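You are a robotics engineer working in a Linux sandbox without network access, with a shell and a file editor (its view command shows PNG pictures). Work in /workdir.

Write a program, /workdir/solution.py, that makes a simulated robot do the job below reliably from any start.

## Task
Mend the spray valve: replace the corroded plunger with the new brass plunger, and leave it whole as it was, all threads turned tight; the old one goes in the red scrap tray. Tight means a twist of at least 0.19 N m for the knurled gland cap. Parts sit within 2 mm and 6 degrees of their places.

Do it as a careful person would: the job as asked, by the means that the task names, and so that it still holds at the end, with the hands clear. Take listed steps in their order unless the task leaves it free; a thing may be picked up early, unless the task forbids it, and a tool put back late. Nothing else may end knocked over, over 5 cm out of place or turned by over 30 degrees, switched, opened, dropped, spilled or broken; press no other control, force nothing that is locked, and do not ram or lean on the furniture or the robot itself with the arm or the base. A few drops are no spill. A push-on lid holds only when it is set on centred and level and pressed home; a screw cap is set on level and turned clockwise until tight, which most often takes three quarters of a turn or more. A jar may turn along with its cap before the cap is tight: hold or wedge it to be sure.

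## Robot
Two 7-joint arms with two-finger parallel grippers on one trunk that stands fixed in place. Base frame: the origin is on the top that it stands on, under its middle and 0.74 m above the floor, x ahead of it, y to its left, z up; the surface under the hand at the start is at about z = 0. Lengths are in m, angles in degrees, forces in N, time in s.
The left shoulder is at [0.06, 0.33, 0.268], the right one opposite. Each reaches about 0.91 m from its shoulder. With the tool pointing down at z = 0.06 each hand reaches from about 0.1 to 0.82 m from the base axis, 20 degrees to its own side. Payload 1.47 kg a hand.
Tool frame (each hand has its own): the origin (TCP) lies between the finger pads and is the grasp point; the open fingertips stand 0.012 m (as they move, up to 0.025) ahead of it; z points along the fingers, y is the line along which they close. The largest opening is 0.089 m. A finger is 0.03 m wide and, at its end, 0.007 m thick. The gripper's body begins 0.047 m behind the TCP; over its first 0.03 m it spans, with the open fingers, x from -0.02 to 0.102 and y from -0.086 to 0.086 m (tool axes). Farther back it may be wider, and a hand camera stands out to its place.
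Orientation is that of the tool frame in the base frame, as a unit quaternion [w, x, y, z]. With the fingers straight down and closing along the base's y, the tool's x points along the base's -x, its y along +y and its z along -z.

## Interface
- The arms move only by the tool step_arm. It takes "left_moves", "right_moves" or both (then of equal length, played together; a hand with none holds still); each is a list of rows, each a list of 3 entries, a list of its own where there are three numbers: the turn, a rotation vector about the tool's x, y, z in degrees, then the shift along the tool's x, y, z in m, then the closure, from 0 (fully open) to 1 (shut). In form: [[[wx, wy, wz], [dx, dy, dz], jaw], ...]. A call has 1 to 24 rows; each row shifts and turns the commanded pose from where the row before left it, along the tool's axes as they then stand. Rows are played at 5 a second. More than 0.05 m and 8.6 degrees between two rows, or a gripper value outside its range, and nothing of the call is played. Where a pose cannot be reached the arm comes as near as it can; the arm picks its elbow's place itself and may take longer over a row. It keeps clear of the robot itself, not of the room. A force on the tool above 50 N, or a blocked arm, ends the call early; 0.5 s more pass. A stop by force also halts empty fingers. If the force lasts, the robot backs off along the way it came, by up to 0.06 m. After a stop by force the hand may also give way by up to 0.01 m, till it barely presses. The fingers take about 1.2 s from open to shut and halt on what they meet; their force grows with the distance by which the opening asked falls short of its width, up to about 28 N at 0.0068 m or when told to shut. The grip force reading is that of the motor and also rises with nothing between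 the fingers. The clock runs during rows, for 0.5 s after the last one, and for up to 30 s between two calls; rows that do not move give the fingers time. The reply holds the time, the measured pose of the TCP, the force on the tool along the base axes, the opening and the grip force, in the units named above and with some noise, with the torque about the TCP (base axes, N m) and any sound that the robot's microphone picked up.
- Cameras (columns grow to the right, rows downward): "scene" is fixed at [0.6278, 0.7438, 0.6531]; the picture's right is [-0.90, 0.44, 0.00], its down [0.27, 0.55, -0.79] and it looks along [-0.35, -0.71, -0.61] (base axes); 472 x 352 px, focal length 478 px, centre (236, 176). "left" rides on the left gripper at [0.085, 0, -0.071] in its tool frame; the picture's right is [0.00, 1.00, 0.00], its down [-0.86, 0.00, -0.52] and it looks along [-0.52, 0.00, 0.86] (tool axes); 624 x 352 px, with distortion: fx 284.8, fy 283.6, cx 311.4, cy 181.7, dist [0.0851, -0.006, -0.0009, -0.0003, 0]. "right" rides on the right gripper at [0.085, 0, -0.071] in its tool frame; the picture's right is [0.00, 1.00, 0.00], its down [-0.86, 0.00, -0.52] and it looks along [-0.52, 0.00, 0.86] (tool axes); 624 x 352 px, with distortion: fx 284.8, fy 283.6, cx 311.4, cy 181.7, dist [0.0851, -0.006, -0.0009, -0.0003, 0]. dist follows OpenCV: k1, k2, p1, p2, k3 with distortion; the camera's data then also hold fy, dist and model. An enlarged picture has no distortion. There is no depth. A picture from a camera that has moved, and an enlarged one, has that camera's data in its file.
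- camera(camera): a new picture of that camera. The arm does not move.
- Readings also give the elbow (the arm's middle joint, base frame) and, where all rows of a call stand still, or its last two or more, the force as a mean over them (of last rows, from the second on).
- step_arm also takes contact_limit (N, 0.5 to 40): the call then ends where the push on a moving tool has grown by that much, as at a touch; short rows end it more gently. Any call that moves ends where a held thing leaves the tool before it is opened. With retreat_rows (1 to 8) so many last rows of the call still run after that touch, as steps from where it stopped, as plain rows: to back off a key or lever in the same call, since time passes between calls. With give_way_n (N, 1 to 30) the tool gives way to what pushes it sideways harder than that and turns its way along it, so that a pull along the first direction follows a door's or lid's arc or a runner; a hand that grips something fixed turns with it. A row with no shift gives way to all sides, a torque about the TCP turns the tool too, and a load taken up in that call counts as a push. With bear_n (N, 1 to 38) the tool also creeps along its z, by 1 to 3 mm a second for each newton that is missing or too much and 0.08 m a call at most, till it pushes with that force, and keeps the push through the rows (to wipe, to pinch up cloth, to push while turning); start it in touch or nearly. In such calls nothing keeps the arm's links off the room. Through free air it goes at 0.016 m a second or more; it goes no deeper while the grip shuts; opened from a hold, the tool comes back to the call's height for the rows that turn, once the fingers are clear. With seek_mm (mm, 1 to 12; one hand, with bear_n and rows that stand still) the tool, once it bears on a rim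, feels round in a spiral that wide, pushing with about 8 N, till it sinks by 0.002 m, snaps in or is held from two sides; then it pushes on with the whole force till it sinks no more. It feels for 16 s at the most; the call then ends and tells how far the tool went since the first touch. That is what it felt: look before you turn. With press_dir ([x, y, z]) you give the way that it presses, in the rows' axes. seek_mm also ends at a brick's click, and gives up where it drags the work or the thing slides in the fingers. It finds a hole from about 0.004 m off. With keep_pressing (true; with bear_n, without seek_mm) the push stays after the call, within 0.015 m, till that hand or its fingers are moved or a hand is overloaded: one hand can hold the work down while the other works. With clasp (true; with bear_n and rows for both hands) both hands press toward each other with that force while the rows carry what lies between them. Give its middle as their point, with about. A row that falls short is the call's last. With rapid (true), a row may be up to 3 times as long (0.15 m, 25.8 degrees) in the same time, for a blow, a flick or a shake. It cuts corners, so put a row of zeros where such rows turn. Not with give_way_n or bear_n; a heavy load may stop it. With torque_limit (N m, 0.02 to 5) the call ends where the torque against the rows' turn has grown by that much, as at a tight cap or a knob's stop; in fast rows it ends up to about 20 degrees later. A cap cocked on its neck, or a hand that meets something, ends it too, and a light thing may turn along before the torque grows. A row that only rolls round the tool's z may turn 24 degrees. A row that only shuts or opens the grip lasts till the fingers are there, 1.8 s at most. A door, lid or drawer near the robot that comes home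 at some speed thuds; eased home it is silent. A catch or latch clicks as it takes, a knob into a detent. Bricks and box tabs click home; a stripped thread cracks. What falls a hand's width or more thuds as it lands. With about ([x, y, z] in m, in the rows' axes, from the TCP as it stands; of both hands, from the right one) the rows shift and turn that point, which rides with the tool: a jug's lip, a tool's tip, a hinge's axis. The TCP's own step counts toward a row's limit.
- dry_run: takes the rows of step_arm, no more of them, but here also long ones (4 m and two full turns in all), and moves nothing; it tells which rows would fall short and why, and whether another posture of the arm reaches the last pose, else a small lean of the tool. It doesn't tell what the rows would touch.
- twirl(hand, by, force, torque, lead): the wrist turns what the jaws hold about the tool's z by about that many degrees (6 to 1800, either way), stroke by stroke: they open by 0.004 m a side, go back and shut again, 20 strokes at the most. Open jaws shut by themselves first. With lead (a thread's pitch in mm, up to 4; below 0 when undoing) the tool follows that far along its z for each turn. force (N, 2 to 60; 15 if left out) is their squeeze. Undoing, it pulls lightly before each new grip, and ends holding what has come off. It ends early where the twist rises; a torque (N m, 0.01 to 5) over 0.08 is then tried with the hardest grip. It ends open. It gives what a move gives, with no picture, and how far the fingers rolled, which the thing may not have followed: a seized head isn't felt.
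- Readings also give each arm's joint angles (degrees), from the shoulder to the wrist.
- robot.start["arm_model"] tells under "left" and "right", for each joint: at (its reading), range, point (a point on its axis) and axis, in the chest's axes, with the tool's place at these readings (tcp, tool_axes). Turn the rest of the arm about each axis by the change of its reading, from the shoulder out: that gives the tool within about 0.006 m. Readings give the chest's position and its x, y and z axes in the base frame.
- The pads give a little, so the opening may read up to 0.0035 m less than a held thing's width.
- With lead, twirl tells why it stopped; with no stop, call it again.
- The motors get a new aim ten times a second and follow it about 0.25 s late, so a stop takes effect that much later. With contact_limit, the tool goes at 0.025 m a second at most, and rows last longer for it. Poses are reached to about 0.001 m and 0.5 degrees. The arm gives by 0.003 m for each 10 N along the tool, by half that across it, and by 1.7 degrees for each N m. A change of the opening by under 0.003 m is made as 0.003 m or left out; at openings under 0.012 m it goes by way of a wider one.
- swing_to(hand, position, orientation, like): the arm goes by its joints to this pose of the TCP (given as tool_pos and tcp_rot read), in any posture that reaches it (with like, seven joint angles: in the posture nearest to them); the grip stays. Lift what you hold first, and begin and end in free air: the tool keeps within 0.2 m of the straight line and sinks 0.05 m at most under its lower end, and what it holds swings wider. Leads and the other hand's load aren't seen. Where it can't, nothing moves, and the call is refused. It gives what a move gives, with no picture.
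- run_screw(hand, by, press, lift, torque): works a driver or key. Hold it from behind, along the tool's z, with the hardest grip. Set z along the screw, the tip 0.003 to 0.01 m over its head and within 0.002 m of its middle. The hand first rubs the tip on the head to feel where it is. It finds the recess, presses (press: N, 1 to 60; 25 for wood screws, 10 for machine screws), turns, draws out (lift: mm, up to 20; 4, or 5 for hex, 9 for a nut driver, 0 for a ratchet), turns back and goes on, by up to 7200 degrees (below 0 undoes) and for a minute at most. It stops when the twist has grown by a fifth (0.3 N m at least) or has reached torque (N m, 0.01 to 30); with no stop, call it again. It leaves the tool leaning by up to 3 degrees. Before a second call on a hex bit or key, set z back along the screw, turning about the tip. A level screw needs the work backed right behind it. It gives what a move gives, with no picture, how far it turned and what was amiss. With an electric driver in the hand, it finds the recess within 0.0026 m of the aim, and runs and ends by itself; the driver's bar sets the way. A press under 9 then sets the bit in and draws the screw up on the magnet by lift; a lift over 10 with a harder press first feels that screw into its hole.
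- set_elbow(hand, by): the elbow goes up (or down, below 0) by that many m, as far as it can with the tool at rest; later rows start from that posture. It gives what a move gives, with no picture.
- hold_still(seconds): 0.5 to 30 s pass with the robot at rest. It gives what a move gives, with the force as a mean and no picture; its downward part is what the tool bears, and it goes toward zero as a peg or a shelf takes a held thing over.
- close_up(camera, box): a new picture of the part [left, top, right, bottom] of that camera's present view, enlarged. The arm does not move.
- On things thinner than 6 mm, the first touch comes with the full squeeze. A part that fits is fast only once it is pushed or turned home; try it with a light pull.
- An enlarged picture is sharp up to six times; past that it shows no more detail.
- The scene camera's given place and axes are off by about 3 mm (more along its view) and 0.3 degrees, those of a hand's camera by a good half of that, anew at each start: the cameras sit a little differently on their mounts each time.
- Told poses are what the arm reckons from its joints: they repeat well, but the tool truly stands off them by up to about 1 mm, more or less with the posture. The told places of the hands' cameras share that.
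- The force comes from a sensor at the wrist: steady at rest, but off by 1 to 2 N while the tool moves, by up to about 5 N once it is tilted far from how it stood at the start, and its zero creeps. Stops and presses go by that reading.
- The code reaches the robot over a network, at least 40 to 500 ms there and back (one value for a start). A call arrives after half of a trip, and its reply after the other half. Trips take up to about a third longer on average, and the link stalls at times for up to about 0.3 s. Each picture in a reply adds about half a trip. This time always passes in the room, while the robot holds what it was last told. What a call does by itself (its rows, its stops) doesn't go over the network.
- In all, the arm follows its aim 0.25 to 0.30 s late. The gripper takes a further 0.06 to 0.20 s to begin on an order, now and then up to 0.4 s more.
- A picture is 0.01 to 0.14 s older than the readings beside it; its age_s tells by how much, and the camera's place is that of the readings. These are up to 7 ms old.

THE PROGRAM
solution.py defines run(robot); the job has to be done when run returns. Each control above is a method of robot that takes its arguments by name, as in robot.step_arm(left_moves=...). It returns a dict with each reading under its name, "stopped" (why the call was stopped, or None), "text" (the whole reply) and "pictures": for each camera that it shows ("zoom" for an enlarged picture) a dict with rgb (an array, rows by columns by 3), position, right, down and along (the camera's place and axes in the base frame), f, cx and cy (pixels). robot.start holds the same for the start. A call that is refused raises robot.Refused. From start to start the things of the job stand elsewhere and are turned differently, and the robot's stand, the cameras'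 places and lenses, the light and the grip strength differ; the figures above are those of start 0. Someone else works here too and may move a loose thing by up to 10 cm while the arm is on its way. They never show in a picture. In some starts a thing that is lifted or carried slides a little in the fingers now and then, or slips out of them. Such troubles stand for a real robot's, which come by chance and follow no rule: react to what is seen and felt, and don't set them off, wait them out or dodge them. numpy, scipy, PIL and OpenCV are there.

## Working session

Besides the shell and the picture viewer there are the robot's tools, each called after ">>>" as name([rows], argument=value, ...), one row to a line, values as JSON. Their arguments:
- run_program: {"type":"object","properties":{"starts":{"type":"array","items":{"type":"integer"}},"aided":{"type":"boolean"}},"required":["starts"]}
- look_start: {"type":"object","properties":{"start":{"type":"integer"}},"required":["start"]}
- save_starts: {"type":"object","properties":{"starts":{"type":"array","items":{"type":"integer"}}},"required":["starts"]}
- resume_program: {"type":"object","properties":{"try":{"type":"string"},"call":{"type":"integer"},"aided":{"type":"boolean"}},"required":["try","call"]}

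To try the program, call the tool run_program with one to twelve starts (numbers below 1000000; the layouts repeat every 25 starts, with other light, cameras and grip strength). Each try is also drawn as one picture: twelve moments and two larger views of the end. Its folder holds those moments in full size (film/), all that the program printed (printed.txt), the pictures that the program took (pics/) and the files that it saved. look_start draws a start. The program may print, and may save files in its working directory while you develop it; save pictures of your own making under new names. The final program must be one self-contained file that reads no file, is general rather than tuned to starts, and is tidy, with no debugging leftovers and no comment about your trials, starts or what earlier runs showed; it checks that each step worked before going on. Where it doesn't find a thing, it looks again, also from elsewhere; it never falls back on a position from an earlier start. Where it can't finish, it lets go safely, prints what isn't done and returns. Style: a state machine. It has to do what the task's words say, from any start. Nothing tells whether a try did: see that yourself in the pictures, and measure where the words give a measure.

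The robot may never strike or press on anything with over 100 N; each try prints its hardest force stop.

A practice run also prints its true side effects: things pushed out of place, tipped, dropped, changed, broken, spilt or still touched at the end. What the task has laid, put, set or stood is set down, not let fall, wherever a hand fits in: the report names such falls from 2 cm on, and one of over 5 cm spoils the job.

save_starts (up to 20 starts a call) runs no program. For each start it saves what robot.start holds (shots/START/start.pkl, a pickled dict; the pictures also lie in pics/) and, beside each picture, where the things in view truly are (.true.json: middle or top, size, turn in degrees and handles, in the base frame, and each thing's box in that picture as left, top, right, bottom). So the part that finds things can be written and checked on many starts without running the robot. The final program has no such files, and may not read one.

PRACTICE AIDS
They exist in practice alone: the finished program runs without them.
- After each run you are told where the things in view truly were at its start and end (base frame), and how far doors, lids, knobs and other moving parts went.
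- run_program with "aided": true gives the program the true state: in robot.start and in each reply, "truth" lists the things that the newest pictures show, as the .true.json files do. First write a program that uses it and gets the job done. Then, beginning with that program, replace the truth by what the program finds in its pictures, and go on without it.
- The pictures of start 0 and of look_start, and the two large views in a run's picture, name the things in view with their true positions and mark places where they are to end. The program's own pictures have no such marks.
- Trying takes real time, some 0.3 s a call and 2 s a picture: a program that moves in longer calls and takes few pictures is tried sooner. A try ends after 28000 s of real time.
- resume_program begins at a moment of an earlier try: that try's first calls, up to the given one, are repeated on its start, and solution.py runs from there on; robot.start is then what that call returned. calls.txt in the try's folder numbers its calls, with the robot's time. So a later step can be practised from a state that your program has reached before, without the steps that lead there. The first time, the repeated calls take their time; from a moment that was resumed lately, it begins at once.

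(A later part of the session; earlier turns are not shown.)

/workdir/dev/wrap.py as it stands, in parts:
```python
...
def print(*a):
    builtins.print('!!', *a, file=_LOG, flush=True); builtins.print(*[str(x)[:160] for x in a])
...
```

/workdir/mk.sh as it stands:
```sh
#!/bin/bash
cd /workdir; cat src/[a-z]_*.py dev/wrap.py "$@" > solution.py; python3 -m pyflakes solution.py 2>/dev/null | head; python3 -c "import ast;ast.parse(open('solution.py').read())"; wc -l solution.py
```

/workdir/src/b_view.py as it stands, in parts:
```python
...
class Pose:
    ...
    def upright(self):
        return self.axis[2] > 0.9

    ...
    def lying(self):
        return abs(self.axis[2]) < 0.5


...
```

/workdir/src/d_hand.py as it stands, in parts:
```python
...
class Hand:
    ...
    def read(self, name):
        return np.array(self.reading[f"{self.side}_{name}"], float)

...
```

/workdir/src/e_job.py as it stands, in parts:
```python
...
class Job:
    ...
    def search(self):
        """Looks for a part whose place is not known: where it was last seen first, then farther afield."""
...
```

```bash
cd /workdir; sed -i 's/return abs(self.axis\[2\]) < 0.5/return bool(abs(self.axis[2]) < 0.5)/; s/return self.axis\[2\] > 0.9/return bool(self.axis[2] > 0.9)/' src/b_view.py; python3 dev/t13.py
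```

```text
_start12 1.2s [0.53] [0.53, 0.15, 0.14] brass 1.00 warm 0.39 sunny 2.29 tray 0.16 1.04 [[0.41, 0.34], [0.29, 0.18], [0.16, 0.14], [], []]
_start14 1.2s [0.54] [0.54, 0.14, 0.09] brass 0.94 warm 0.35 sunny 1.86 tray 0.16 1.01 [[0.43, 0.43], [0.26, 0.15], [0.15, 0.12], [], []]
_start15 1.4s [0.5] [0.5, 0.35, 0.19] brass 0.96 warm 0.36 sunny 2.01 tray 0.15 0.99 [[0.39, 0.39], [0.25, 0.24], [0.18, 0.14], [], []]
4_start2 1.2s [0.42] [0.42, 0.16, 0.11] brass 0.69 warm 0.24 sunny 0.92 tray 0.17 1.03 [[0.51, 0.51], [0.43, 0.31], [0.16, 0.13], [], []]
_start21 1.5s [0.55] [0.55, 0.26, 0.17] brass 0.93 warm 0.36 sunny 2.16 tray 0.14 1.02 [[0.46, 0.4], [0.27, 0.23], [0.18, 0.14], [], []]
4_start4 1.6s [0.53] [0.53, 0.24, 0.12] brass 1.00 warm 0.41 sunny 2.18 tray 0.17 1.04 [[0.44, 0.35], [0.28, 0.23], [0.16, 0.15], [], []]
_start10 1.4s [0.48] [0.48, 0.32, 0.28] brass 1.00 warm 0.41 sunny 2.24 tray 0.17 0.99 [[0.46, 0.26], [0.32, 0.23], [0.16, 0.15], [], []]
_start11 1.7s [0.56] [0.56, 0.07, 0.06] brass 1.00 warm 0.4 sunny 2.29 tray 0.17 1.03 [[0.44, 0.35], [0.26, 0.22], [0.19, 0.18], [], []]
_start13 2.0s [0.5] [0.5, 0.25, 0.08] brass 1.00 warm 0.41 sunny 2.26 tray 0.16 1.01 [[0.48, 0.32], [0.32, 0.23], [0.16, 0.14], [], []]
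_start16 2.2s [0.49] [0.49, 0.17, 0.11] brass 1.00 warm 0.39 sunny 2.08 tray 0.15 1.04 [[0.39, 0.28], [0.28, 0.22], [0.14, 0.14], [], []]
_start17 1.8s [0.49] [0.49, 0.2, 0.15] brass 1.00 warm 0.39 sunny 2.2 tray 0.15 1.03 [[0.4, 0.34], [0.28, 0.22], [0.15, 0.15], [], []]
_start18 1.8s [0.43] [0.43, 0.13, 0.06] brass 0.92 warm 0.37 sunny 2.14 tray 0.17 0.99 [[0.38, 0.36], [0.27, 0.22], [0.15, 0.14], [], []]
5_start3 1.7s [0.35] [0.35, 0.14, 0.14] brass 0.91 warm 0.34 sunny 1.43 tray 0.16 1.01 [[0.42, 0.42], [0.33, 0.26], [0.19, 0.13], [], []]
5_start5 1.7s [0.44] [0.44, 0.17, 0.08] brass 0.92 warm 0.34 sunny 1.86 tray 0.15 0.95 [[0.42, 0.41], [0.24, 0.21], [0.16, 0.15], [], []]
5_start6 1.0s [0.49] [0.49, 0.24, 0.16] brass 1.00 warm 0.41 sunny 2.1 tray 0.15 0.98 [[0.42, 0.32], [0.29, 0.29], [0.17, 0.15], [], []]
5_start7 1.0s [0.55] [0.55, 0.16, 0.11] brass 1.00 warm 0.4 sunny 2.15 tray 0.16 0.97 [[0.45, 0.37], [0.32, 0.27], [0.19, 0.16], [], []]
5_start8 1.3s [0.49] [0.49, 0.2, 0.17] brass 0.96 warm 0.34 sunny 1.74 tray 0.16 1.01 [[0.46, 0.45], [0.29, 0.27], [0.19, 0.15], [], []]
5_start9 1.6s [0.47] [0.47, 0.16, 0.07] brass 0.96 warm 0.36 sunny 1.81 tray 0.16 1.02 [[0.43, 0.41], [0.23, 0.22], [0.12, 0.12], [], []]
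```

```bash
cd /workdir; ./mk.sh
```

```text
1276 solution.py
```

>>> run_program(starts=[25,33,34,35,37,40,41,42,44,45,47,49], aided=true)

```text
start 25: the program ran to its end; ended at 623 s after 314 calls; force stops 0; side effects: none; picture: runs/018_start25/film.png
truly, at the start (base frame, m): clamped spray head middle [0.351, 0.125, 0.041], turned -143.0 degrees; new brass plunger middle [0.554, 0.271, 0.035], turned -125.0 degrees; blue push cap middle [0.391, 0.155, 0.129], turned -143.0 degrees; knurled gland cap middle [0.391, 0.155, 0.094], turned -143.0 degrees; valve scrap top [0.17, -0.028, 0.004], turned -135.0 degrees; spray valve leaflet middle [0.572, 0.012, 0.133], turned -136.0 degrees; yellow parts tray middle [0.524, 0.341, 0.007], turned -125.0 degrees; red scrap tray middle [0.17, -0.028, 0.007], turned -135.0 degrees
truly, at the end (base frame, m): clamped spray head middle [0.351, 0.125, 0.041], turned -143.0 degrees; blue push cap middle [0.391, 0.155, 0.129], turned -175.0 degrees; knurled gland cap middle [0.391, 0.155, 0.094], turned -117.0 degrees; corroded plunger middle [0.198, -0.042, 0.035], turned -136.0 degrees; valve scrap top [0.17, -0.028, 0.004], turned -135.0 degrees; red scrap tray middle [0.17, -0.028, 0.007], turned -135.0 degrees; insulating tape middle [0.248, -0.346, 0.01], turned -135.0 degrees; spray valve leaflet middle [0.572, 0.012, 0.133], turned -136.0 degrees
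set_down: stopped in row 6 (left hand): the held thing left the tool; the commanded pose is now the measured one
pick_up: stopped in row 1 (left hand): the held thing left the tool; the commanded pose is now the measured one
The valve is mended and the corroded plunger is in the scrap tray.

start 33: the program ran to its end; ended at 410 s after 260 calls; force stops 0; side effects: none; picture: runs/018_start33/film.png
truly, at the start (base frame, m): clamped spray head middle [0.302, 0.154, 0.041], turned -144.0 degrees; new brass plunger middle [0.487, 0.303, 0.035], turned -130.0 degrees; blue push cap middle [0.343, 0.183, 0.129], turned -144.0 degrees; knurled gland cap middle [0.343, 0.183, 0.094], turned -144.0 degrees; valve scrap top [0.17, -0.028, 0.004], turned -135.0 degrees; yellow parts tray middle [0.462, 0.376, 0.007], turned -130.0 degrees; spray valve leaflet middle [0.57, 0.039, 0.133], turned -127.0 degrees; red scrap tray middle [0.17, -0.028, 0.007], turned -135.0 degrees
truly, at the end (base frame, m): clamped spray head middle [0.302, 0.154, 0.041], turned -144.0 degrees; blue push cap middle [0.342, 0.182, 0.129], turned -66.0 degrees; knurled gland cap middle [0.343, 0.183, 0.094], turned -141.0 degrees; corroded plunger middle [0.197, -0.043, 0.035], turned -146.0 degrees; valve scrap top [0.17, -0.028, 0.004], turned -135.0 degrees; red scrap tray middle [0.17, -0.028, 0.007], turned -135.0 degrees; insulating tape middle [0.248, -0.346, 0.01], turned -135.0 degrees; spray valve leaflet middle [0.57, 0.039, 0.133], turned -127.0 degrees
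The valve is mended and the corroded plunger is in the scrap tray.

start 34: the program ran to its end; ended at 508 s after 263 calls; force stops 0; side effects: none; picture: runs/018_start34/film.png
truly, at the start (base frame, m): clamped spray head middle [0.311, 0.134, 0.041], turned -121.0 degrees; new brass plunger middle [0.516, 0.304, 0.035], turned -119.0 degrees; blue push cap middle [0.336, 0.177, 0.129], turned -121.0 degrees; knurled gland cap middle [0.336, 0.177, 0.094], turned -121.0 degrees; valve scrap top [0.17, -0.028, 0.004], turned -135.0 degrees; spray valve leaflet middle [0.558, 0.067, 0.133], turned -130.0 degrees; yellow parts tray middle [0.478, 0.371, 0.007], turned -119.0 degrees; red scrap tray middle [0.17, -0.028, 0.007], turned -135.0 degrees
truly, at the end (base frame, m): clamped spray head middle [0.311, 0.134, 0.041], turned -121.0 degrees; blue push cap middle [0.337, 0.177, 0.129], turned -113.0 degrees; knurled gland cap middle [0.336, 0.177, 0.094], turned 112.0 degrees; corroded plunger middle [0.191, -0.035, 0.035], turned -118.0 degrees; valve scrap top [0.17, -0.029, 0.004], turned -135.0 degrees; red scrap tray middle [0.17, -0.029, 0.007], turned -135.0 degrees; insulating tape middle [0.248, -0.346, 0.01], turned -135.0 degrees; spray valve leaflet middle [0.558, 0.067, 0.133], turned -130.0 degrees
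The valve is mended and the corroded plunger is in the scrap tray.

start 35: the program ran to its end; ended at 396 s after 260 calls; force stops 0; side effects: none; picture: runs/018_start35/film.png
truly, at the start (base frame, m): clamped spray head middle [0.353, 0.105, 0.041], turned -128.0 degrees; new brass plunger middle [0.509, 0.289, 0.035], turned -138.0 degrees; blue push cap middle [0.383, 0.145, 0.129], turned -128.0 degrees; knurled gland cap middle [0.383, 0.145, 0.094], turned -128.0 degrees; valve scrap top [0.17, -0.028, 0.004], turned -135.0 degrees; spray valve leaflet middle [0.589, 0.055, 0.133], turned -130.0 degrees; yellow parts tray middle [0.496, 0.364, 0.007], turned -138.0 degrees; red scrap tray middle [0.17, -0.028, 0.007], turned -135.0 degrees
truly, at the end (base frame, m): clamped spray head middle [0.353, 0.105, 0.041], turned -127.0 degrees; blue push cap middle [0.383, 0.145, 0.129], turned -62.0 degrees; knurled gland cap middle [0.383, 0.145, 0.094], turned 46.0 degrees; corroded plunger middle [0.198, -0.042, 0.035], turned 180.0 degrees; valve scrap top [0.17, -0.028, 0.004], turned -135.0 degrees; red scrap tray middle [0.17, -0.028, 0.007], turned -135.0 degrees; insulating tape middle [0.248, -0.346, 0.01], turned -135.0 degrees; spray valve leaflet middle [0.589, 0.055, 0.133], turned -130.0 degrees
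The valve is mended and the corroded plunger is in the scrap tray.

start 37: the program ran to its end; ended at 426 s after 281 calls; force stops 0; side effects: none; picture: runs/018_start37/film.png
truly, at the start (base frame, m): clamped spray head middle [0.276, -0.185, 0.041], turned -60.0 degrees; new brass plunger middle [0.426, 0.087, 0.035], turned -74.0 degrees; blue push cap middle [0.251, -0.141, 0.129], turned -60.0 degrees; knurled gland cap middle [0.251, -0.141, 0.094], turned -60.0 degrees; valve scrap top [0.34, -0.4, 0.004], turned -90.0 degrees; red scrap tray middle [0.34, -0.4, 0.007], turned -90.0 degrees; spray valve leaflet middle [0.609, -0.15, 0.133], turned -90.0 degrees; yellow parts tray middle [0.353, 0.107, 0.007], turned -74.0 degrees; insulating tape middle [0.62, -0.57, 0.01], turned -90.0 degrees
truly, at the end (base frame, m): clamped spray head middle [0.276, -0.185, 0.041], turned -60.0 degrees; new brass plunger middle [0.25, -0.142, 0.101], turned -71.0 degrees; blue push cap middle [0.251, -0.141, 0.129], turned -110.0 degrees; knurled gland cap middle [0.25, -0.141, 0.094], turned 110.0 degrees; corroded plunger middle [0.361, -0.389, 0.035], turned 149.0 degrees; valve scrap top [0.34, -0.4, 0.004], turned -90.0 degrees; red scrap tray middle [0.34, -0.4, 0.007], turned -90.0 degrees; spray valve leaflet middle [0.609, -0.15, 0.133], turned -90.0 degrees; insulating tape middle [0.62, -0.57, 0.01], turned -90.0 degrees
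put_on: stopped in row 5 (right hand): the held thing left the tool; the commanded pose is now the measured one
The valve is mended and the corroded plunger is in the scrap tray.

start 40: the program ran to its end; ended at 417 s after 264 calls; force stops 0; side effects: none; picture: runs/018_start40/film.png
truly, at the start (base frame, m): clamped spray head middle [0.24, 0.182, 0.041], turned -125.0 degrees; new brass plunger middle [0.342, 0.433, 0.035], turned -85.0 degrees; blue push cap middle [0.268, 0.223, 0.129], turned -125.0 degrees; knurled gland cap middle [0.268, 0.223, 0.094], turned -125.0 degrees; valve scrap top [0.29, -0.05, 0.004], turned -90.0 degrees; spray valve leaflet middle [0.535, 0.182, 0.133], turned -85.0 degrees; red scrap tray middle [0.29, -0.05, 0.007], turned -90.0 degrees; yellow parts tray middle [0.274, 0.468, 0.007], turned -85.0 degrees; insulating tape middle [0.57, -0.22, 0.01], turned -90.0 degrees; torch middle [0.58, 0.64, 0.022], turned -70.0 degrees
truly, at the end (base frame, m): clamped spray head middle [0.24, 0.182, 0.041], turned -125.0 degrees; knurled gland cap middle [0.268, 0.223, 0.094], turned -73.0 degrees; corroded plunger middle [0.289, -0.049, 0.035], turned -174.0 degrees; valve scrap top [0.29, -0.05, 0.004], turned -90.0 degrees; red scrap tray middle [0.29, -0.05, 0.007], turned -90.0 degrees; spray valve leaflet middle [0.535, 0.182, 0.133], turned -85.0 degrees; insulating tape middle [0.57, -0.22, 0.01], turned -90.0 degrees
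The valve is mended and the corroded plunger is in the scrap tray.

start 41: the program ran to its end; ended at 419 s after 257 calls; force stops 0; side effects: none; picture: runs/018_start41/film.png
truly, at the start (base frame, m): clamped spray head middle [0.321, -0.181, 0.041], turned -59.0 degrees; new brass plunger middle [0.436, 0.096, 0.035], turned -81.0 degrees; blue push cap middle [0.295, -0.139, 0.129], turned -59.0 degrees; knurled gland cap middle [0.295, -0.139, 0.094], turned -59.0 degrees; valve scrap top [0.34, -0.4, 0.004], turned -90.0 degrees; red scrap tray middle [0.34, -0.4, 0.007], turned -90.0 degrees; spray valve leaflet middle [0.609, -0.15, 0.133], turned -90.0 degrees; yellow parts tray middle [0.366, 0.125, 0.007], turned -81.0 degrees
truly, at the end (base frame, m): clamped spray head middle [0.321, -0.181, 0.041], turned -59.0 degrees; new brass plunger middle [0.295, -0.138, 0.101], turned -83.0 degrees; blue push cap middle [0.295, -0.138, 0.129], turned -113.0 degrees; knurled gland cap middle [0.295, -0.138, 0.094], turned 23.0 degrees; corroded plunger middle [0.331, -0.4, 0.035], turned -151.0 degrees; valve scrap top [0.34, -0.4, 0.004], turned -90.0 degrees; red scrap tray middle [0.34, -0.4, 0.007], turned -90.0 degrees; spray valve leaflet middle [0.609, -0.15, 0.133], turned -90.0 degrees; insulating tape middle [0.62, -0.57, 0.01], turned -90.0 degrees
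The valve is mended and the corroded plunger is in the scrap tray.

start 42: the program ran to its end; ended at 387 s after 251 calls; force stops 0; side effects: none; picture: runs/018_start42/film.png
truly, at the start (base frame, m): clamped spray head middle [0.361, -0.194, 0.041], turned -147.0 degrees; new brass plunger middle [0.435, 0.041, 0.035], turned -84.0 degrees; blue push cap middle [0.403, -0.166, 0.129], turned -147.0 degrees; knurled gland cap middle [0.403, -0.166, 0.094], turned -147.0 degrees; valve scrap top [0.34, -0.4, 0.004], turned -90.0 degrees; red scrap tray middle [0.34, -0.4, 0.007], turned -90.0 degrees; yellow parts tray middle [0.366, 0.074, 0.007], turned -84.0 degrees; spray valve leaflet middle [0.609, -0.15, 0.133], turned -90.0 degrees; insulating tape middle [0.62, -0.57, 0.01], turned -90.0 degrees
truly, at the end (base frame, m): clamped spray head middle [0.361, -0.194, 0.041], turned -147.0 degrees; new brass plunger middle [0.403, -0.166, 0.101], turned -84.0 degrees; blue push cap middle [0.403, -0.166, 0.129], turned 171.0 degrees; knurled gland cap middle [0.403, -0.167, 0.094], turned 21.0 degrees; corroded plunger middle [0.331, -0.4, 0.035], turned 160.0 degrees; valve scrap top [0.34, -0.4, 0.004], turned -90.0 degrees; red scrap tray middle [0.34, -0.4, 0.007], turned -90.0 degrees; spray valve leaflet middle [0.609, -0.15, 0.133], turned -90.0 degrees; insulating tape middle [0.62, -0.57, 0.01], turned -90.0 degrees
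The valve is mended and the corroded plunger is in the scrap tray.

start 44: the program ran to its end; ended at 380 s after 253 calls; force stops 0; side effects: none; picture: runs/018_start44/film.png
truly, at the start (base frame, m): clamped spray head middle [0.354, 0.115, 0.041], turned -152.0 degrees; new brass plunger middle [0.489, 0.283, 0.035], turned -141.0 degrees; blue push cap middle [0.398, 0.138, 0.129], turned -152.0 degrees; knurled gland cap middle [0.398, 0.138, 0.094], turned -152.0 degrees; valve scrap top [0.17, -0.028, 0.004], turned -135.0 degrees; spray valve leaflet middle [0.572, 0.023, 0.133], turned -136.0 degrees; yellow parts tray middle [0.479, 0.359, 0.007], turned -141.0 degrees; red scrap tray middle [0.17, -0.028, 0.007], turned -135.0 degrees
truly, at the end (base frame, m): clamped spray head middle [0.354, 0.116, 0.041], turned -152.0 degrees; blue push cap middle [0.399, 0.139, 0.129], turned -75.0 degrees; knurled gland cap middle [0.398, 0.139, 0.094], turned 38.0 degrees; corroded plunger middle [0.197, -0.042, 0.035], turned 167.0 degrees; valve scrap top [0.17, -0.028, 0.004], turned -135.0 degrees; red scrap tray middle [0.17, -0.028, 0.007], turned -135.0 degrees; insulating tape middle [0.248, -0.346, 0.01], turned -135.0 degrees; spray valve leaflet middle [0.572, 0.023, 0.133], turned -136.0 degrees
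The valve is mended and the corroded plunger is in the scrap tray.

start 45: the program ran to its end; ended at 437 s after 257 calls; force stops 0; side effects: none; picture: runs/018_start45/film.png
truly, at the start (base frame, m): clamped spray head middle [0.388, -0.242, 0.041], turned -78.0 degrees; new brass plunger middle [0.414, 0.008, 0.035], turned -84.0 degrees; blue push cap middle [0.378, -0.193, 0.129], turned -78.0 degrees; knurled gland cap middle [0.378, -0.193, 0.094], turned -78.0 degrees; valve scrap top [0.34, -0.45, 0.004], turned -90.0 degrees; spray valve leaflet middle [0.584, -0.235, 0.133], turned -90.0 degrees; yellow parts tray middle [0.345, 0.04, 0.007], turned -84.0 degrees; red scrap tray middle [0.34, -0.45, 0.007], turned -90.0 degrees; torch middle [0.63, 0.24, 0.022], turned -70.0 degrees
truly, at the end (base frame, m): clamped spray head middle [0.388, -0.242, 0.041], turned -78.0 degrees; new brass plunger middle [0.378, -0.193, 0.101], turned -84.0 degrees; blue push cap middle [0.378, -0.193, 0.129], turned -114.0 degrees; knurled gland cap middle [0.378, -0.193, 0.094], turned 80.0 degrees; corroded plunger middle [0.33, -0.449, 0.035], turned -11.0 degrees; valve scrap top [0.34, -0.45, 0.004], turned -90.0 degrees; red scrap tray middle [0.34, -0.45, 0.007], turned -90.0 degrees; spray valve leaflet middle [0.584, -0.235, 0.133], turned -90.0 degrees; insulating tape middle [0.62, -0.62, 0.01], turned -90.0 degrees
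The valve is mended and the corroded plunger is in the scrap tray.

start 47: the program ran to its end; ended at 510 s after 272 calls; force stops 0; side effects: none; picture: runs/018_start47/film.png
truly, at the start (base frame, m): clamped spray head middle [0.377, -0.184, 0.041], turned -63.0 degrees; new brass plunger middle [0.425, 0.072, 0.035], turned -98.0 degrees; blue push cap middle [0.354, -0.14, 0.129], turned -63.0 degrees; knurled gland cap middle [0.354, -0.14, 0.094], turned -63.0 degrees; valve scrap top [0.34, -0.4, 0.004], turned -90.0 degrees; red scrap tray middle [0.34, -0.4, 0.007], turned -90.0 degrees; insulating tape middle [0.62, -0.57, 0.01], turned -90.0 degrees; yellow parts tray middle [0.366, 0.121, 0.007], turned -98.0 degrees
truly, at the end (base frame, m): clamped spray head middle [0.377, -0.184, 0.041], turned -63.0 degrees; new brass plunger middle [0.354, -0.14, 0.101], turned -98.0 degrees; blue push cap middle [0.354, -0.14, 0.129], turned -42.0 degrees; knurled gland cap middle [0.354, -0.14, 0.094], turned 36.0 degrees; corroded plunger middle [0.332, -0.4, 0.035], turned -131.0 degrees; valve scrap top [0.34, -0.4, 0.004], turned -90.0 degrees; red scrap tray middle [0.34, -0.4, 0.007], turned -90.0 degrees; spray valve leaflet middle [0.609, -0.15, 0.133], turned -90.0 degrees; insulating tape middle [0.62, -0.57, 0.01], turned -90.0 degrees
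pick_up: the fingers missed the blue push cap
pick_up: the blue push cap is not where it was
The valve is mended and the corroded plunger is in the scrap tray.

start 49: the program ran to its end; ended at 435 s after 270 calls; force stops 0; side effects: none; picture: runs/018_start49/film.png
truly, at the start (base frame, m): clamped spray head middle [0.251, -0.135, 0.041], turned -70.0 degrees; new brass plunger middle [0.435, 0.118, 0.035], turned -79.0 degrees; blue push cap middle [0.233, -0.088, 0.129], turned -70.0 degrees; knurled gland cap middle [0.233, -0.088, 0.094], turned -70.0 degrees; valve scrap top [0.34, -0.35, 0.004], turned -90.0 degrees; red scrap tray middle [0.34, -0.35, 0.007], turned -90.0 degrees; spray valve leaflet middle [0.609, -0.1, 0.133], turned -90.0 degrees; insulating tape middle [0.62, -0.52, 0.01], turned -90.0 degrees; yellow parts tray middle [0.364, 0.145, 0.007], turned -79.0 degrees
truly, at the end (base frame, m): clamped spray head middle [0.251, -0.135, 0.041], turned -70.0 degrees; new brass plunger middle [0.234, -0.088, 0.101], turned -79.0 degrees; blue push cap middle [0.233, -0.088, 0.129], turned -42.0 degrees; knurled gland cap middle [0.233, -0.088, 0.094], turned 176.0 degrees; corroded plunger middle [0.329, -0.35, 0.035], turned -68.0 degrees; valve scrap top [0.34, -0.35, 0.004], turned -90.0 degrees; red scrap tray middle [0.34, -0.35, 0.007], turned -90.0 degrees; spray valve leaflet middle [0.609, -0.1, 0.133], turned -90.0 degrees; insulating tape middle [0.62, -0.52, 0.01], turned -90.0 degrees
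The valve is mended and the corroded plunger is in the scrap tray.
```

```bash
cd /workdir; python3 sumr.py 018; cat > ctx.py <<'EOF'
import sys,re
d,pat,a,b=sys.argv[1],sys.argv[2],int(sys.argv[3]),int(sys.argv[4])
L=open(f'/workdir/runs/{d}/log.txt').read().split('\n'); last=-1
for i,l in enumerate(L):
    if re.search(pat,l):
        for j in range(max(i-a,last+1),min(len(L),i+b+1)):
            x=re.sub(r' J \[[-\d, ]+\]','',L[j]); x=re.sub(r'stopped in row (\d+) \(\w+ hand\): ',r'r\1 ',x); x=x.replace("{'contact_limit': ","{c").replace('the force on the tool changed by as much as was asked','contact'); x=re.sub(r'; the commanded.*','',x)
            print(x[:150]); last=j
        print('...')
EOF
python3 ctx.py 018_start25 '^!! [a-z]' 7 26
```

```text
018_start25 calls 314 OK
      @67 STOP heard: thud stopped in row 6 (left hand): the held thing left the tool; the commanded pose is now the mea
      @67 [set_down knurled gland cap 3] yellow parts tray moved [0.524 0.341 0.007]->[0.526 0.345 0.007]
      @67 !! set_down: stopped in row 6 (left hand): the held thing left the tool; the commanded pose is now the measured one
      @207 STOP stopped in row 1 (left hand): the held thing left the tool; the commanded pose is now the measured one
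      @207 !! pick_up: stopped in row 1 (left hand): the held thing left the tool; the commanded pose is now the measured one
      slide knurled gland cap 30 31 31 24 tilt 65.0
018_start33 calls 260 OK
018_start34 calls 263 OK
      slide knurled gland cap 25 24 25 24 23 24 24 24 25 26 26 25 25 26 26 27 27 tilt 1.0
018_start35 calls 260 OK
      @252 STOP the left tool went since the first touch: [-0.0006, 0.0005, -0.0102] stopped in row 2 (left hand): it san
018_start37 calls 281 OK
      @162 STOP the right tool went since the first touch: [-0.0003, -0.0016, -0.0098] stopped in row 2 (right hand): it 
      @212 STOP stopped in row 5 (right hand): the held thing left the tool; the commanded pose is now the measured one
      @212 !! put_on: stopped in row 5 (right hand): the held thing left the tool; the commanded pose is now the measured one
018_start40 calls 264 OK
018_start41 calls 257 OK
018_start42 calls 251 OK
018_start44 calls 253 OK
018_start45 calls 257 OK
      slide gland bush 23 23 25 25 25 26 25 tilt 0.0
018_start47 calls 272 OK
      @237 [pick_up  4] blue push cap moved [0.343 0.165 0.013]->[0.333 0.114 0.013] tilt 0
      @238 [pick_up  4] blue push cap moved [0.333 0.114 0.013]->[0.325 0.074 0.013] tilt 0
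      @239 !! pick_up: the fingers missed the blue push cap
      @241 !! pick_up: the blue push cap is not where it was
018_start49 calls 270 OK
== set_down knurled gland cap 3
66 step_ l 2  t131.3/230 [0.3901, 0.1551, 0.1965] F [-0.3, -0.1, -1.5] T 0.0 op 0.036 17.0  
67 step_ l 8  t133.0/234 [0.4997, 0.3087, 0.196] F [-0.1, 0.2, 0.0] T -0.01 op 0.0288 0.0 STOP heard: thud r6 the held thing left the tool
      T new brass plunger [0.556, 0.275, 0.035] 0 -123.0
      T blue push cap [0.48, 0.385, 0.013] 0 -175.0
      T knurled gland cap [0.454, 0.242, 0.018] 90 -30.0
      T yellow parts tray [0.526, 0.345, 0.007] 0 -125.0
!! set_down: r6 the held thing left the tool
== recover knurled gland cap 3
68 step_ l 1  t134.7/236 [0.5, 0.3088, 0.1959] F [0.0, -0.1, 0.2] T 0.0 op 0.05 0.1  
      T knurled gland cap [0.44, 0.25, 0.018] 90 -30.0
69 step_ l 1  t135.8/237 [0.5, 0.3088, 0.1959] F [0.0, -0.2, 0.1] T 0.0 op 0.05 0.1  
70 swing l 0  t136.9/238 [0.5, 0.3088, 0.1959] F [0.1, -0.1, 0.3] T 0.0 op 0.05 0.1  
== search  3
71 step_ l 2  t138.2/240 [0.5, 0.3088, 0.1959] F [0.0, -0.2, 0.2] T 0.0 op 0.05 0.0  
72 step_ l 7  t140.5/242 [0.3903, 0.1548, 0.1853] F [0.0, 0.1, 0.4] T 0.0 op 0.05 0.1  
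73 close_up left
  # valve 3 0.0 [-0.1  0.1  0. ] 0.5509
74 step_ l 2  t143.7/250 [0.3904, 0.1548, 0.1853] F [0.0, 0.1, 0.3] T 0.01 op 0.05 0.1  
75 step_ l 7  t146.0/254 [0.5043, 0.3124, 0.2097] F [-0.1, 0.0, 0.1] T 0.0 op 0.0888 0.0  
76 camera left
  # tray yellow [0.525 0.341 0.004] 56.0 0.7608
  # candidate knurled gland cap [0.4807 0.379  0.004 ] [0. 0. 1.] 0.2786
  # candidate knurled gland cap [0.4763 0.3898 0.004 ] [0. 0. 1.] 0.1842
  # candidate knurled gland cap [0.3871 0.1593 0.004 ] [0. 0. 1.] 0.1824
  # candidate knurled gland cap [0.4699 0.2373 0.004 ] [0. 0. 1.] 0.1632
  # candidate knurled gland cap [0.5467 0.247  0.004 ] [0. 0. 1.] 0.1473
  # candidate knurled gland cap [0.4591 0.1907 0.004 ] [0. 0. 1.] 0.1452
  # candidate knurled gland cap [0.4513 0.2705 0.0215] [-0.5391 -0.8422  0.    ] 0.5657
77 close_up left
  # measure knurled gland cap [-0.5678 -1.9306  0.    ] [-0.504  -0.8637  0.    ] 0.5606
== take_off  3
78 step_ l 2  t163.6/289 [0.5042, 0.3125, 0.2097] F [-0.3, 0.0, 0.0] T 0.0 op 0.0888 0.1  
79 step_ l 7  t165.9/292 [0.3904, 0.1548, 0.1848] F [-0.1, 0.0, 0.2] T 0.0 op 0.0332 0.0  
...
204 step_ l 15 {c3} t365.8/637 [0.4316, 0.2369, 0.0473] F [-0.3, -0.1, 0.3] T -0.01 op 0.05 0.0 STOP r2 contact
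205 step_ l 1  t366.9/639 [0.4317, 0.2367, 0.0485] F [-0.1, 0.0, 0.3] T 0.0 op 0.05 0.1  
206 step_ l 1  t369.1/644 [0.4316, 0.2366, 0.0484] F [-0.1, 0.0, 0.3] T 0.0 op 0.034 16.2  
  # grip knurled gland cap 0.034 16.2
207 step_ l 1  t370.1/647 [0.431, 0.237, 0.0685] F [0.2, 0.1, 0.1] T 0.02 op 0.0264 0.0 STOP r1 the held thing left the tool
      T new brass plunger [0.391, 0.155, 0.101] 0 -123.0
      T knurled gland cap [0.438, 0.252, 0.018] 90 -39.0
!! pick_up: r1 the held thing left the tool
== recover knurled gland cap 3
208 step_ l 1  t371.2/648 [0.4311, 0.2369, 0.0685] F [0.3, 0.1, 0.1] T 0.02 op 0.0496 0.1  
209 step_ l 3  t372.8/650 [0.4309, 0.2375, 0.1748] F [0.2, 0.1, 0.2] T 0.02 op 0.0496 0.0  
210 swing l 0  t373.8/651 [0.4316, 0.2371, 0.1748] F [0.1, 0.1, 0.3] T 0.01 op 0.0496 0.1  
== search  3
211 step_ l 5  t375.7/653 [0.4312, 0.2362, 0.1756] F [0.1, 0.0, 0.2] T 0.01 op 0.0496 0.0  
212 step_ l 5  t377.6/655 [0.3908, 0.1548, 0.1848] F [0.2, 0.3, 0.3] T 0.01 op 0.0496 0.0  
213 close_up left
  # valve 3 0.0 [ 0.4 -0.4  0. ] 0.4863
214 step_ l 2  t380.8/661 [0.3908, 0.1549, 0.1847] F [0.1, 0.4, 0.3] T 0.01 op 0.0496 0.1  
215 step_ l 5  t382.7/663 [0.4321, 0.2402, 0.2097] F [-0.1, 0.0, -0.1] T 0.01 op 0.0884 0.0  
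216 camera left
  # tray yellow [0.525 0.345 0.004] 56.0 0.9028
  # candidate knurled gland cap [0.4657 0.3578 0.004 ] [0. 0. 1.] 0.2329
217 close_up left
  # measure knurled gland cap [-2.1 -0.6  0. ] [0. 0. 1.] 0.1077
  # candidate knurled gland cap [0.3907 0.1533 0.004 ] [0. 0. 1.] 0.218
  # candidate knurled gland cap [0.4454 0.1563 0.004 ] [0. 0. 1.] 0.1712
  # candidate knurled gland cap [0.4671 0.2226 0.004 ] [0. 0. 1.] 0.1462
  # candidate knurled gland cap [0.5318 0.2597 0.004 ] [0. 0. 1.] 0.1402
  # candidate knurled gland cap [0.4353 0.2413 0.004 ] [0. 0. 1.] 0.1342
  # candidate knurled gland cap [0.4295 0.1774 0.0215] [ 0.6179 -0.7862  0.    ] 0.4572
218 close_up left
  # measure knurled gland cap [0.4215 0.238  0.    ] [ 0.6215 -0.7834  0.    ] 0.2741
  # candidate knurled gland cap [0.4562 0.1436 0.0215] [-0.6393  0.769   0.    ] 0.3643
219 close_up left
...
```

```bash
cd /workdir; python3 ctx.py 018_start25 '^204 ' 18 0; python3 ctx.py 018_start25 '^219 ' 0 78 | grep -v candidate
```

```text
193 step_ l 7 {c3} t342.9/605 [0.391, 0.1555, 0.1295] F [-0.1, 0.0, 0.7] T 0.01 op 0.0188 18.3 STOP r5 contact
      T gland bush [0.391, 0.155, 0.107] 0 -113.0
  # seated gland bush [ 0.3537  0.4802 -0.3   ]
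== let_go gland bush 3
194 step_ l 1  t344.4/606 [0.391, 0.1555, 0.1294] F [0.1, 0.0, 0.4] T 0.01 op 0.0328 0.1  
195 step_ l 2  t345.7/607 [0.3902, 0.1555, 0.1854] F [0.1, 0.2, 0.3] T 0.0 op 0.0328 0.1  
196 close_up left
  # valve 3 0.0 [-0.1  0.4  0. ] 0.4813
== pick_up  3
197 step_ l 2  t348.5/612 [0.3903, 0.1555, 0.1852] F [-0.2, 0.2, 0.1] T 0.0 op 0.0328 0.0  
198 step_ l 24  t354.2/618 [0.4397, 0.2498, 0.1762] F [-0.1, -0.3, 0.2] T 0.01 op 0.05 0.0  
199 step_ l 2  t355.7/620 [0.439, 0.2502, 0.1052] F [0.2, -0.1, 0.0] T 0.01 op 0.05 0.0  
200 close_up left
  # measure knurled gland cap [-0.1  0.   0. ] [-0.504  -0.8637  0.    ] 0.3499
201 step_ l 3  t359.6/627 [0.4392, 0.2498, 0.1758] F [0.2, 0.0, 0.0] T 0.0 op 0.05 0.0  
202 step_ l 8  t362.1/630 [0.4312, 0.2365, 0.0756] F [0.0, 0.2, 0.2] T 0.0 op 0.05 0.0  
203 step_ l 1 {c4} t364.5/634 [0.4315, 0.2371, 0.0473] F [-0.1, 0.2, 0.2] T 0.0 op 0.05 0.1 STOP r1 contact
      T new brass plunger [0.392, 0.154, 0.101] 3 -124.0
204 step_ l 15 {c3} t365.8/637 [0.4316, 0.2369, 0.0473] F [-0.3, -0.1, 0.3] T -0.01 op 0.05 0.0 STOP r2 contact
...
219 close_up left
  # measure knurled gland cap [0.2334 0.9228 0.    ] [-0.6179  0.7862  0.    ] 0.186
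220 close_up left
  # measure knurled gland cap [-0.0034  1.13    0.    ] [0.5961 0.8029 0.    ] 0.2795
221 close_up left
  # measure knurled gland cap [0.4429 0.2821 0.    ] [0.8219 0.5696 0.    ] 0.1624
222 close_up left
  # measure knurled gland cap [2.7767 3.9681 0.    ] [-0.8245  0.5658  0.    ] 0.1202
223 step_ l 2  t414.8/726 [0.432, 0.24, 0.2097] F [-0.2, 0.0, -0.1] T 0.01 op 0.0884 0.1  
224 step_ l 24  t420.5/730 [0.5092, 0.3276, 0.2105] F [0.0, 0.1, 0.0] T 0.02 op 0.0884 0.0  
225 step_ l 7  t422.9/732 [0.525, 0.3453, 0.21] F [0.0, 0.2, 0.1] T 0.01 op 0.0884 0.1  
226 camera left
  # tray yellow [0.525 0.345 0.004] 56.0 0.8374
227 close_up left
  # measure knurled gland cap [-1.0099 -2.5471  0.    ] [-0.6251 -0.7806  0.    ] 0.5008
== pick_up  3
228 step_ l 2  t444.4/769 [0.525, 0.3453, 0.21] F [0.0, 0.2, 0.0] T 0.01 op 0.0884 0.1  
229 step_ l 24  t450.1/774 [0.455, 0.2711, 0.1812] F [0.2, 0.3, 0.4] T 0.01 op 0.0496 0.1  
230 step_ l 9  t452.8/777 [0.4381, 0.2528, 0.1037] F [0.2, -0.1, 0.0] T 0.01 op 0.0496 0.2  
231 close_up left
  # measure knurled gland cap [ 0.5099 -0.8529  0.    ] [-0.6393 -0.769   0.    ] 0.3384
232 step_ l 3  t456.1/783 [0.4378, 0.2528, 0.1738] F [0.1, -0.1, 0.0] T 0.0 op 0.0496 0.2  
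233 step_ l 8  t458.6/785 [0.4281, 0.2401, 0.0732] F [0.3, 0.1, 0.2] T 0.03 op 0.0496 0.1  
234 step_ l 1 {c4} t461.0/787 [0.4287, 0.2402, 0.0441] F [-0.2, 0.3, 0.3] T -0.02 op 0.0496 0.1 STOP r1 contact
235 step_ l 13 {c3} t462.5/789 [0.4288, 0.24, 0.0433] F [0.1, -0.1, 0.2] T 0.01 op 0.0496 0.1 STOP r3 contact
236 step_ l 1  t463.6/791 [0.4291, 0.2403, 0.0447] F [-0.1, -0.1, 0.0] T 0.01 op 0.0496 0.1  
237 step_ l 1  t465.8/793 [0.4288, 0.2402, 0.0445] F [0.0, 0.1, 0.1] T 0.01 op 0.0348 17.1  
  # grip knurled gland cap 0.0348 17.1
238 step_ l 1  t466.9/795 [0.4276, 0.2404, 0.0639] F [0.4, 0.1, -1.6] T 0.03 op 0.0348 16.8  
      T knurled gland cap [0.437, 0.252, 0.037] 90 -38.0
== set_down knurled gland cap 3
239 step_ l 8  t469.4/799 [0.4285, 0.2405, 0.1963] F [0.4, 0.0, -1.4] T 0.01 op 0.0348 16.5  
      T knurled gland cap [0.43, 0.242, 0.166] 65 14.0
240 step_ l 6  t471.5/802 [0.5255, 0.345, 0.1948] F [-0.2, 0.0, -1.2] T 0.02 op 0.0348 16.4  
      T knurled gland cap [0.527, 0.347, 0.164] 65 17.0
241 camera left
      T knurled gland cap [0.526, 0.347, 0.164] 65 17.0
  # tray yellow [0.528 0.347 0.004] 56.0 0.8294
  # place knurled gland cap [0.539  0.3275 0.004 ] 0.0198 0.02 0.0814
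242 step_ l 2  t474.8/808 [0.5253, 0.345, 0.1947] F [-0.1, 0.1, -1.3] T 0.02 op 0.0348 17.0  
243 step_ l 20  t479.7/815 [0.5329, 0.3542, 0.065] F [-0.3, 0.5, -1.5] T 0.02 op 0.0348 16.5  
      T knurled gland cap [0.539, 0.328, 0.05] 1 86.0
244 step_ l 1 {c4} t481.5/817 [0.5333, 0.3539, 0.0442] F [-0.2, 0.1, -1.5] T 0.02 op 0.0348 16.8  
      T knurled gland cap [0.539, 0.328, 0.029] 1 86.0
245 step_ l 8 {c2.5} t483.4/820 [0.5334, 0.3547, 0.0406] F [0.1, 0.1, 0.1] T 0.01 op 0.0348 16.6 STOP r5 contact
      T knurled gland cap [0.54, 0.328, 0.026] 1 86.0
246 step_ l 1  t484.9/822 [0.5333, 0.3547, 0.0406] F [-0.1, 0.3, -0.2] T 0.0 op 0.0496 0.0  
      T knurled gland cap [0.539, 0.328, 0.026] 0 86.0
247 step_ l 13  t488.4/825 [0.5329, 0.3544, 0.1751] F [-0.3, 0.1, 0.1] T 0.02 op 0.0496 0.1  
248 step_ l 4  t490.1/826 [0.5396, 0.3285, 0.105] F [0.1, 0.0, 0.2] T 0.01 op 0.0496 0.0  
249 close_up left
  # measure knurled gland cap [0.3 0.7 0. ] [-0.  0.  1.] 0.5504
== pick_up  3
250 step_ l 3  t492.5/829 [0.539, 0.328, 0.1757] F [-0.1, -0.1, 0.1] T 0.01 op 0.0496 0.1  
251 step_ l 7  t494.8/831 [0.5394, 0.3295, 0.1049] F [-0.3, 0.2, 0.4] T 0.01 op 0.0496 0.1  
252 close_up left
  # measure knurled gland cap [0.4 0.3 0. ] [-0.  0.  1.] 0.5615
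253 step_ l 1  t496.8/834 [0.5399, 0.329, 0.0794] F [0.1, 0.1, 0.2] T 0.01 op 0.0496 0.1  
254 step_ l 1 {c5} t498.8/836 [0.54, 0.3287, 0.0503] F [0.2, 0.1, 0.2] T 0.02 op 0.0496 0.0  
255 step_ l 1  t500.9/838 [0.5398, 0.3287, 0.0503] F [0.0, 0.0, 0.3] T 0.02 op 0.0348 16.9  
      T knurled gland cap [0.54, 0.329, 0.026] 0 86.0
  # grip knurled gland cap 0.0348 16.9
256 step_ l 1  t502.0/840 [0.5392, 0.3293, 0.0696] F [0.1, -0.2, -1.2] T 0.0 op 0.0348 16.9  
      T knurled gland cap [0.539, 0.33, 0.045] 0 86.0
257 close_up left
      T knurled gland cap [0.54, 0.329, 0.045] 0 86.0
  # hold knurled gland cap 0.1 [ 0.0602  0.     46.3   ] 0.5022
== put_on knurled gland cap 3
...
```

```bash
cd /workdir; python3 ctx.py 018_start37 '^!! [a-z]' 5 24 | grep -v candidate; python3 ctx.py 018_start47 '^!! [a-z]' 12 22; tail -22 runs/018_start40/log.txt | cut -c1-150
```

```text
      T knurled gland cap [0.37, 0.122, 0.046] 0 30.0
  # hold knurled gland cap 0.0 [-0.4254 -0.     46.    ] 0.4836
== put_on knurled gland cap 3
212 step_ r 5  t306.2/597 [0.3702, 0.1224, 0.1948] F [0.2, 0.1, 0.3] T 0.0 op 0.0292 0.0 STOP r5 the held thing left the tool
      T knurled gland cap [0.378, 0.128, 0.026] 0 36.0
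!! put_on: r5 the held thing left the tool
== recover knurled gland cap 3
213 step_ r 1  t307.6/599 [0.3702, 0.122, 0.1946] F [-0.1, 0.3, 0.5] T -0.01 op 0.05 0.1  
214 step_ r 1  t308.4/600 [0.3702, 0.122, 0.1946] F [-0.1, 0.6, 0.5] T -0.01 op 0.05 0.1  
215 swing r 0  t309.3/601 [0.3702, 0.122, 0.1946] F [-0.1, 0.4, 0.6] T -0.01 op 0.05 0.1  
== search  3
216 step_ r 2  t310.3/602 [0.3702, 0.122, 0.1946] F [-0.1, 0.5, 0.5] T -0.01 op 0.05 0.0  
217 step_ r 10  t312.9/604 [0.2504, -0.1417, 0.1849] F [-0.1, 0.6, 0.6] T 0.0 op 0.05 0.1  
218 close_up right
  # valve 3 0.0 [-0.2  0.5  0. ] 0.4721
219 step_ r 2  t315.8/611 [0.2505, -0.1414, 0.185] F [0.0, 0.7, 0.7] T -0.01 op 0.05 0.0  
220 step_ r 10  t318.5/614 [0.3776, 0.1236, 0.2096] F [-0.2, 0.4, 0.6] T -0.01 op 0.0888 0.0  
221 camera right
  # tray yellow [0.354 0.105 0.004] 106.0 0.9019
222 close_up right
  # measure knurled gland cap [ 0.4 -0.6  0. ] [0. 0. 1.] 0.4611
== pick_up  3
223 step_ r 4  t324.2/625 [0.3775, 0.1285, 0.105] F [-0.4, 0.5, 0.5] T -0.01 op 0.05 0.0  
224 close_up right
  # measure knurled gland cap [0.2 0.4 0. ] [0. 0. 1.] 0.4692
225 step_ r 1  t325.6/629 [0.378, 0.1279, 0.0794] F [0.1, 0.4, 0.6] T -0.01 op 0.05 0.1  
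226 step_ r 1 {c5} t327.3/631 [0.3779, 0.1282, 0.0498] F [0.0, 0.5, 0.8] T 0.0 op 0.05 0.1  
227 step_ r 1  t329.3/633 [0.3779, 0.1282, 0.0498] F [-0.1, 0.3, 0.7] T 0.01 op 0.0356 27.4  
      T knurled gland cap [0.377, 0.128, 0.026] 0 36.0
...
== pick_up  4
233 step_ r 2  t442.9/784 [0.3549, -0.1401, 0.1845] F [0.3, 0.3, 0.2] T 0.02 op 0.0504 0.0  
234 swing r 0  t444.1/785 [0.3549, -0.1401, 0.1845] F [0.3, 0.4, 0.0] T 0.02 op 0.0504 0.0  
235 step_ r 11  t447.2/788 [0.3433, 0.1646, 0.1058] F [0.9, 0.5, 0.3] T 0.01 op 0.0356 0.1  
236 close_up right
  # measure blue push cap [-0.4  0.8  0. ] [0. 0. 1.] 0.7324
237 step_ r 2  t449.4/792 [0.343, 0.1648, 0.0538] F [0.6, 0.4, 0.4] T 0.02 op 0.0356 0.0  
      T blue push cap [0.333, 0.114, 0.013] 0 -42.0
238 step_ r 1 {c5} t451.2/794 [0.3429, 0.165, 0.032] F [0.5, 0.1, 0.3] T 0.02 op 0.0353 0.0  
      T blue push cap [0.325, 0.074, 0.013] 0 -42.0
239 step_ r 1  t452.7/795 [0.3429, 0.165, 0.0319] F [0.3, 0.1, 0.2] T 0.03 op 0.0151 0.1  
  # grip blue push cap 0.0151 0.1
!! pick_up: the fingers missed the blue push cap
== recover  4
240 step_ r 4  t454.4/797 [0.3423, 0.1646, 0.1755] F [0.1, 0.4, -0.3] T 0.01 op 0.0151 0.1  
== pick_up  4
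241 step_ r 3  t456.5/799 [0.3427, 0.1653, 0.1053] F [0.4, 0.5, 0.0] T 0.02 op 0.0353 0.1  
242 close_up right
  # measure blue push cap [10.4  9.8  0. ] [0. 0. 1.] 0.0153
!! pick_up: the blue push cap is not where it was
== recover  4
243 step_ r 2  t458.7/802 [0.3428, 0.1646, 0.1755] F [0.4, -0.1, -0.4] T 0.02 op 0.0353 0.0  
== search  4
244 step_ r 2  t460.0/803 [0.3432, 0.1649, 0.1757] F [0.5, 0.1, -0.1] T 0.01 op 0.0356 0.2  
245 step_ r 10  t462.9/805 [0.3524, -0.1408, 0.1851] F [0.3, 0.3, -0.1] T 0.02 op 0.0353 0.0  
246 close_up right
  # valve 4 0.0 [0.4 0.  0. ] 0.441
247 step_ r 2  t466.1/810 [0.3524, -0.1405, 0.1851] F [0.2, 0.3, 0.0] T 0.02 op 0.0353 0.1  
248 step_ r 10  t469.0/812 [0.3337, 0.1586, 0.2105] F [0.6, 0.4, 0.1] T 0.02 op 0.0887 0.0  
249 camera right
  # tray yellow [0.362 0.122 0.004] 82.0 0.549
  # candidate blue push cap [0.3248 0.0732 0.004 ] [0. 0. 1.] 0.6937
250 close_up right
  # measure blue push cap [0.1 0.1 0. ] [0. 0. 1.] 0.7259
== pick_up  4
...
251 step_ r 2  t473.2/819 [0.3337, 0.1585, 0.2104] F [0.5, 0.2, 0.0] T 0.02 op 0.0887 0.1  
252 step_ r 13  t476.8/822 [0.3242, 0.0736, 0.1051] F [0.3, 0.3, 0.5] T 0.02 op 0.0356 0.0  
253 close_up right
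  # measure blue push cap [ 0.2 -0.4  0. ] [0. 0. 1.] 0.7405
254 step_ r 2  t479.0/825 [0.3245, 0.0738, 0.0529] F [0.8, 0.4, 0.2] T 0.02 op 0.0356 0.0  
255 step_ r 1 {c5} t480.8/827 [0.3245, 0.0729, 0.0307] F [0.4, 0.5, 0.2] T 0.03 op 0.0356 0.0  
256 step_ r 1  t483.0/829 [0.3245, 0.0728, 0.0309] F [0.3, 0.6, 0.4] T 0.02 op 0.0216 27.2  
...
      T blue push cap [0.268, 0.224, 0.159] 0 -110.0
  # hold blue push cap -0.2 [ 0.0183 -0.     27.6   ] 0.6741
255 step_ l 1  t403.8/780 [0.2679, 0.2235, 0.1696] F [0.8, 0.2, 0.2] T 0.0 op 0.022 18.5 J [12, -49, 15, 165, 12, 64, -66]  
      T blue push cap [0.268, 0.224, 0.151] 0 -110.0
256 step_ l 5 {'contact_limit': 4} t405.5/783 [0.268, 0.2235, 0.151] F [0.3, 0.1, -0.2] T -0.01 op 0.022 18.6 J [12, -48, 15, 167, 13, 60, -66]  
      T blue push cap [0.268, 0.224, 0.132] 0 -110.0
257 step_ l 7 {'contact_limit': 12} t407.8/787 [0.2687, 0.2233, 0.1478] F [0.3, 0.2, 1.3] T -0.01 op 0.022 18.8 J [12, -47, 15, 168, 13, 59, -66] STOP
      T blue push cap [0.269, 0.223, 0.129] 0 -110.0
  # seated blue push cap [ 0.3273 -0.0917  0.2   ]
== let_go blue push cap 5
258 step_ l 1  t409.1/788 [0.2674, 0.2228, 0.1473] F [0.7, 0.3, 0.3] T -0.01 op 0.036 0.1 J [13, -47, 16, 168, 13, 59, -66]  
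      T blue push cap [0.268, 0.224, 0.129] 0 -110.0
259 step_ l 1  t410.0/789 [0.2678, 0.2237, 0.1849] F [0.5, 0.2, 0.8] T -0.01 op 0.0365 0.1 J [12, -50, 14, 163, 11, 67, -66]  
260 close_up left
  # valve 5 0.0 [ 0.1 -0.3  0. ] 0.3829
== inspect  5
261 step_ l 2  t412.1/793 [0.2677, 0.2238, 0.1845] F [0.3, -0.1, 0.0] T -0.01 op 0.0365 0.0 J [12, -50, 14, 163, 11, 67, -66]  
262 step_ l 10  t414.8/796 [0.2883, -0.049, 0.1045] F [0.2, 0.2, 0.3] T 0.0 op 0.0213 0.1 J [13, 8, 46, 132, -9, 42, -17]  
263 close_up left
  # measure corroded plunger [-0.8  0.6  0. ] [0. 0. 1.] 0.6667
264 step_ l 4  t416.9/799 [0.2889, -0.0492, 0.249] F [0.6, 0.3, 0.2] T -0.01 op 0.0213 0.1 J [12, -8, 45, 120, 6, 66, -29]  
!! The valve is mended and the corroded plunger is in the scrap tray.
```

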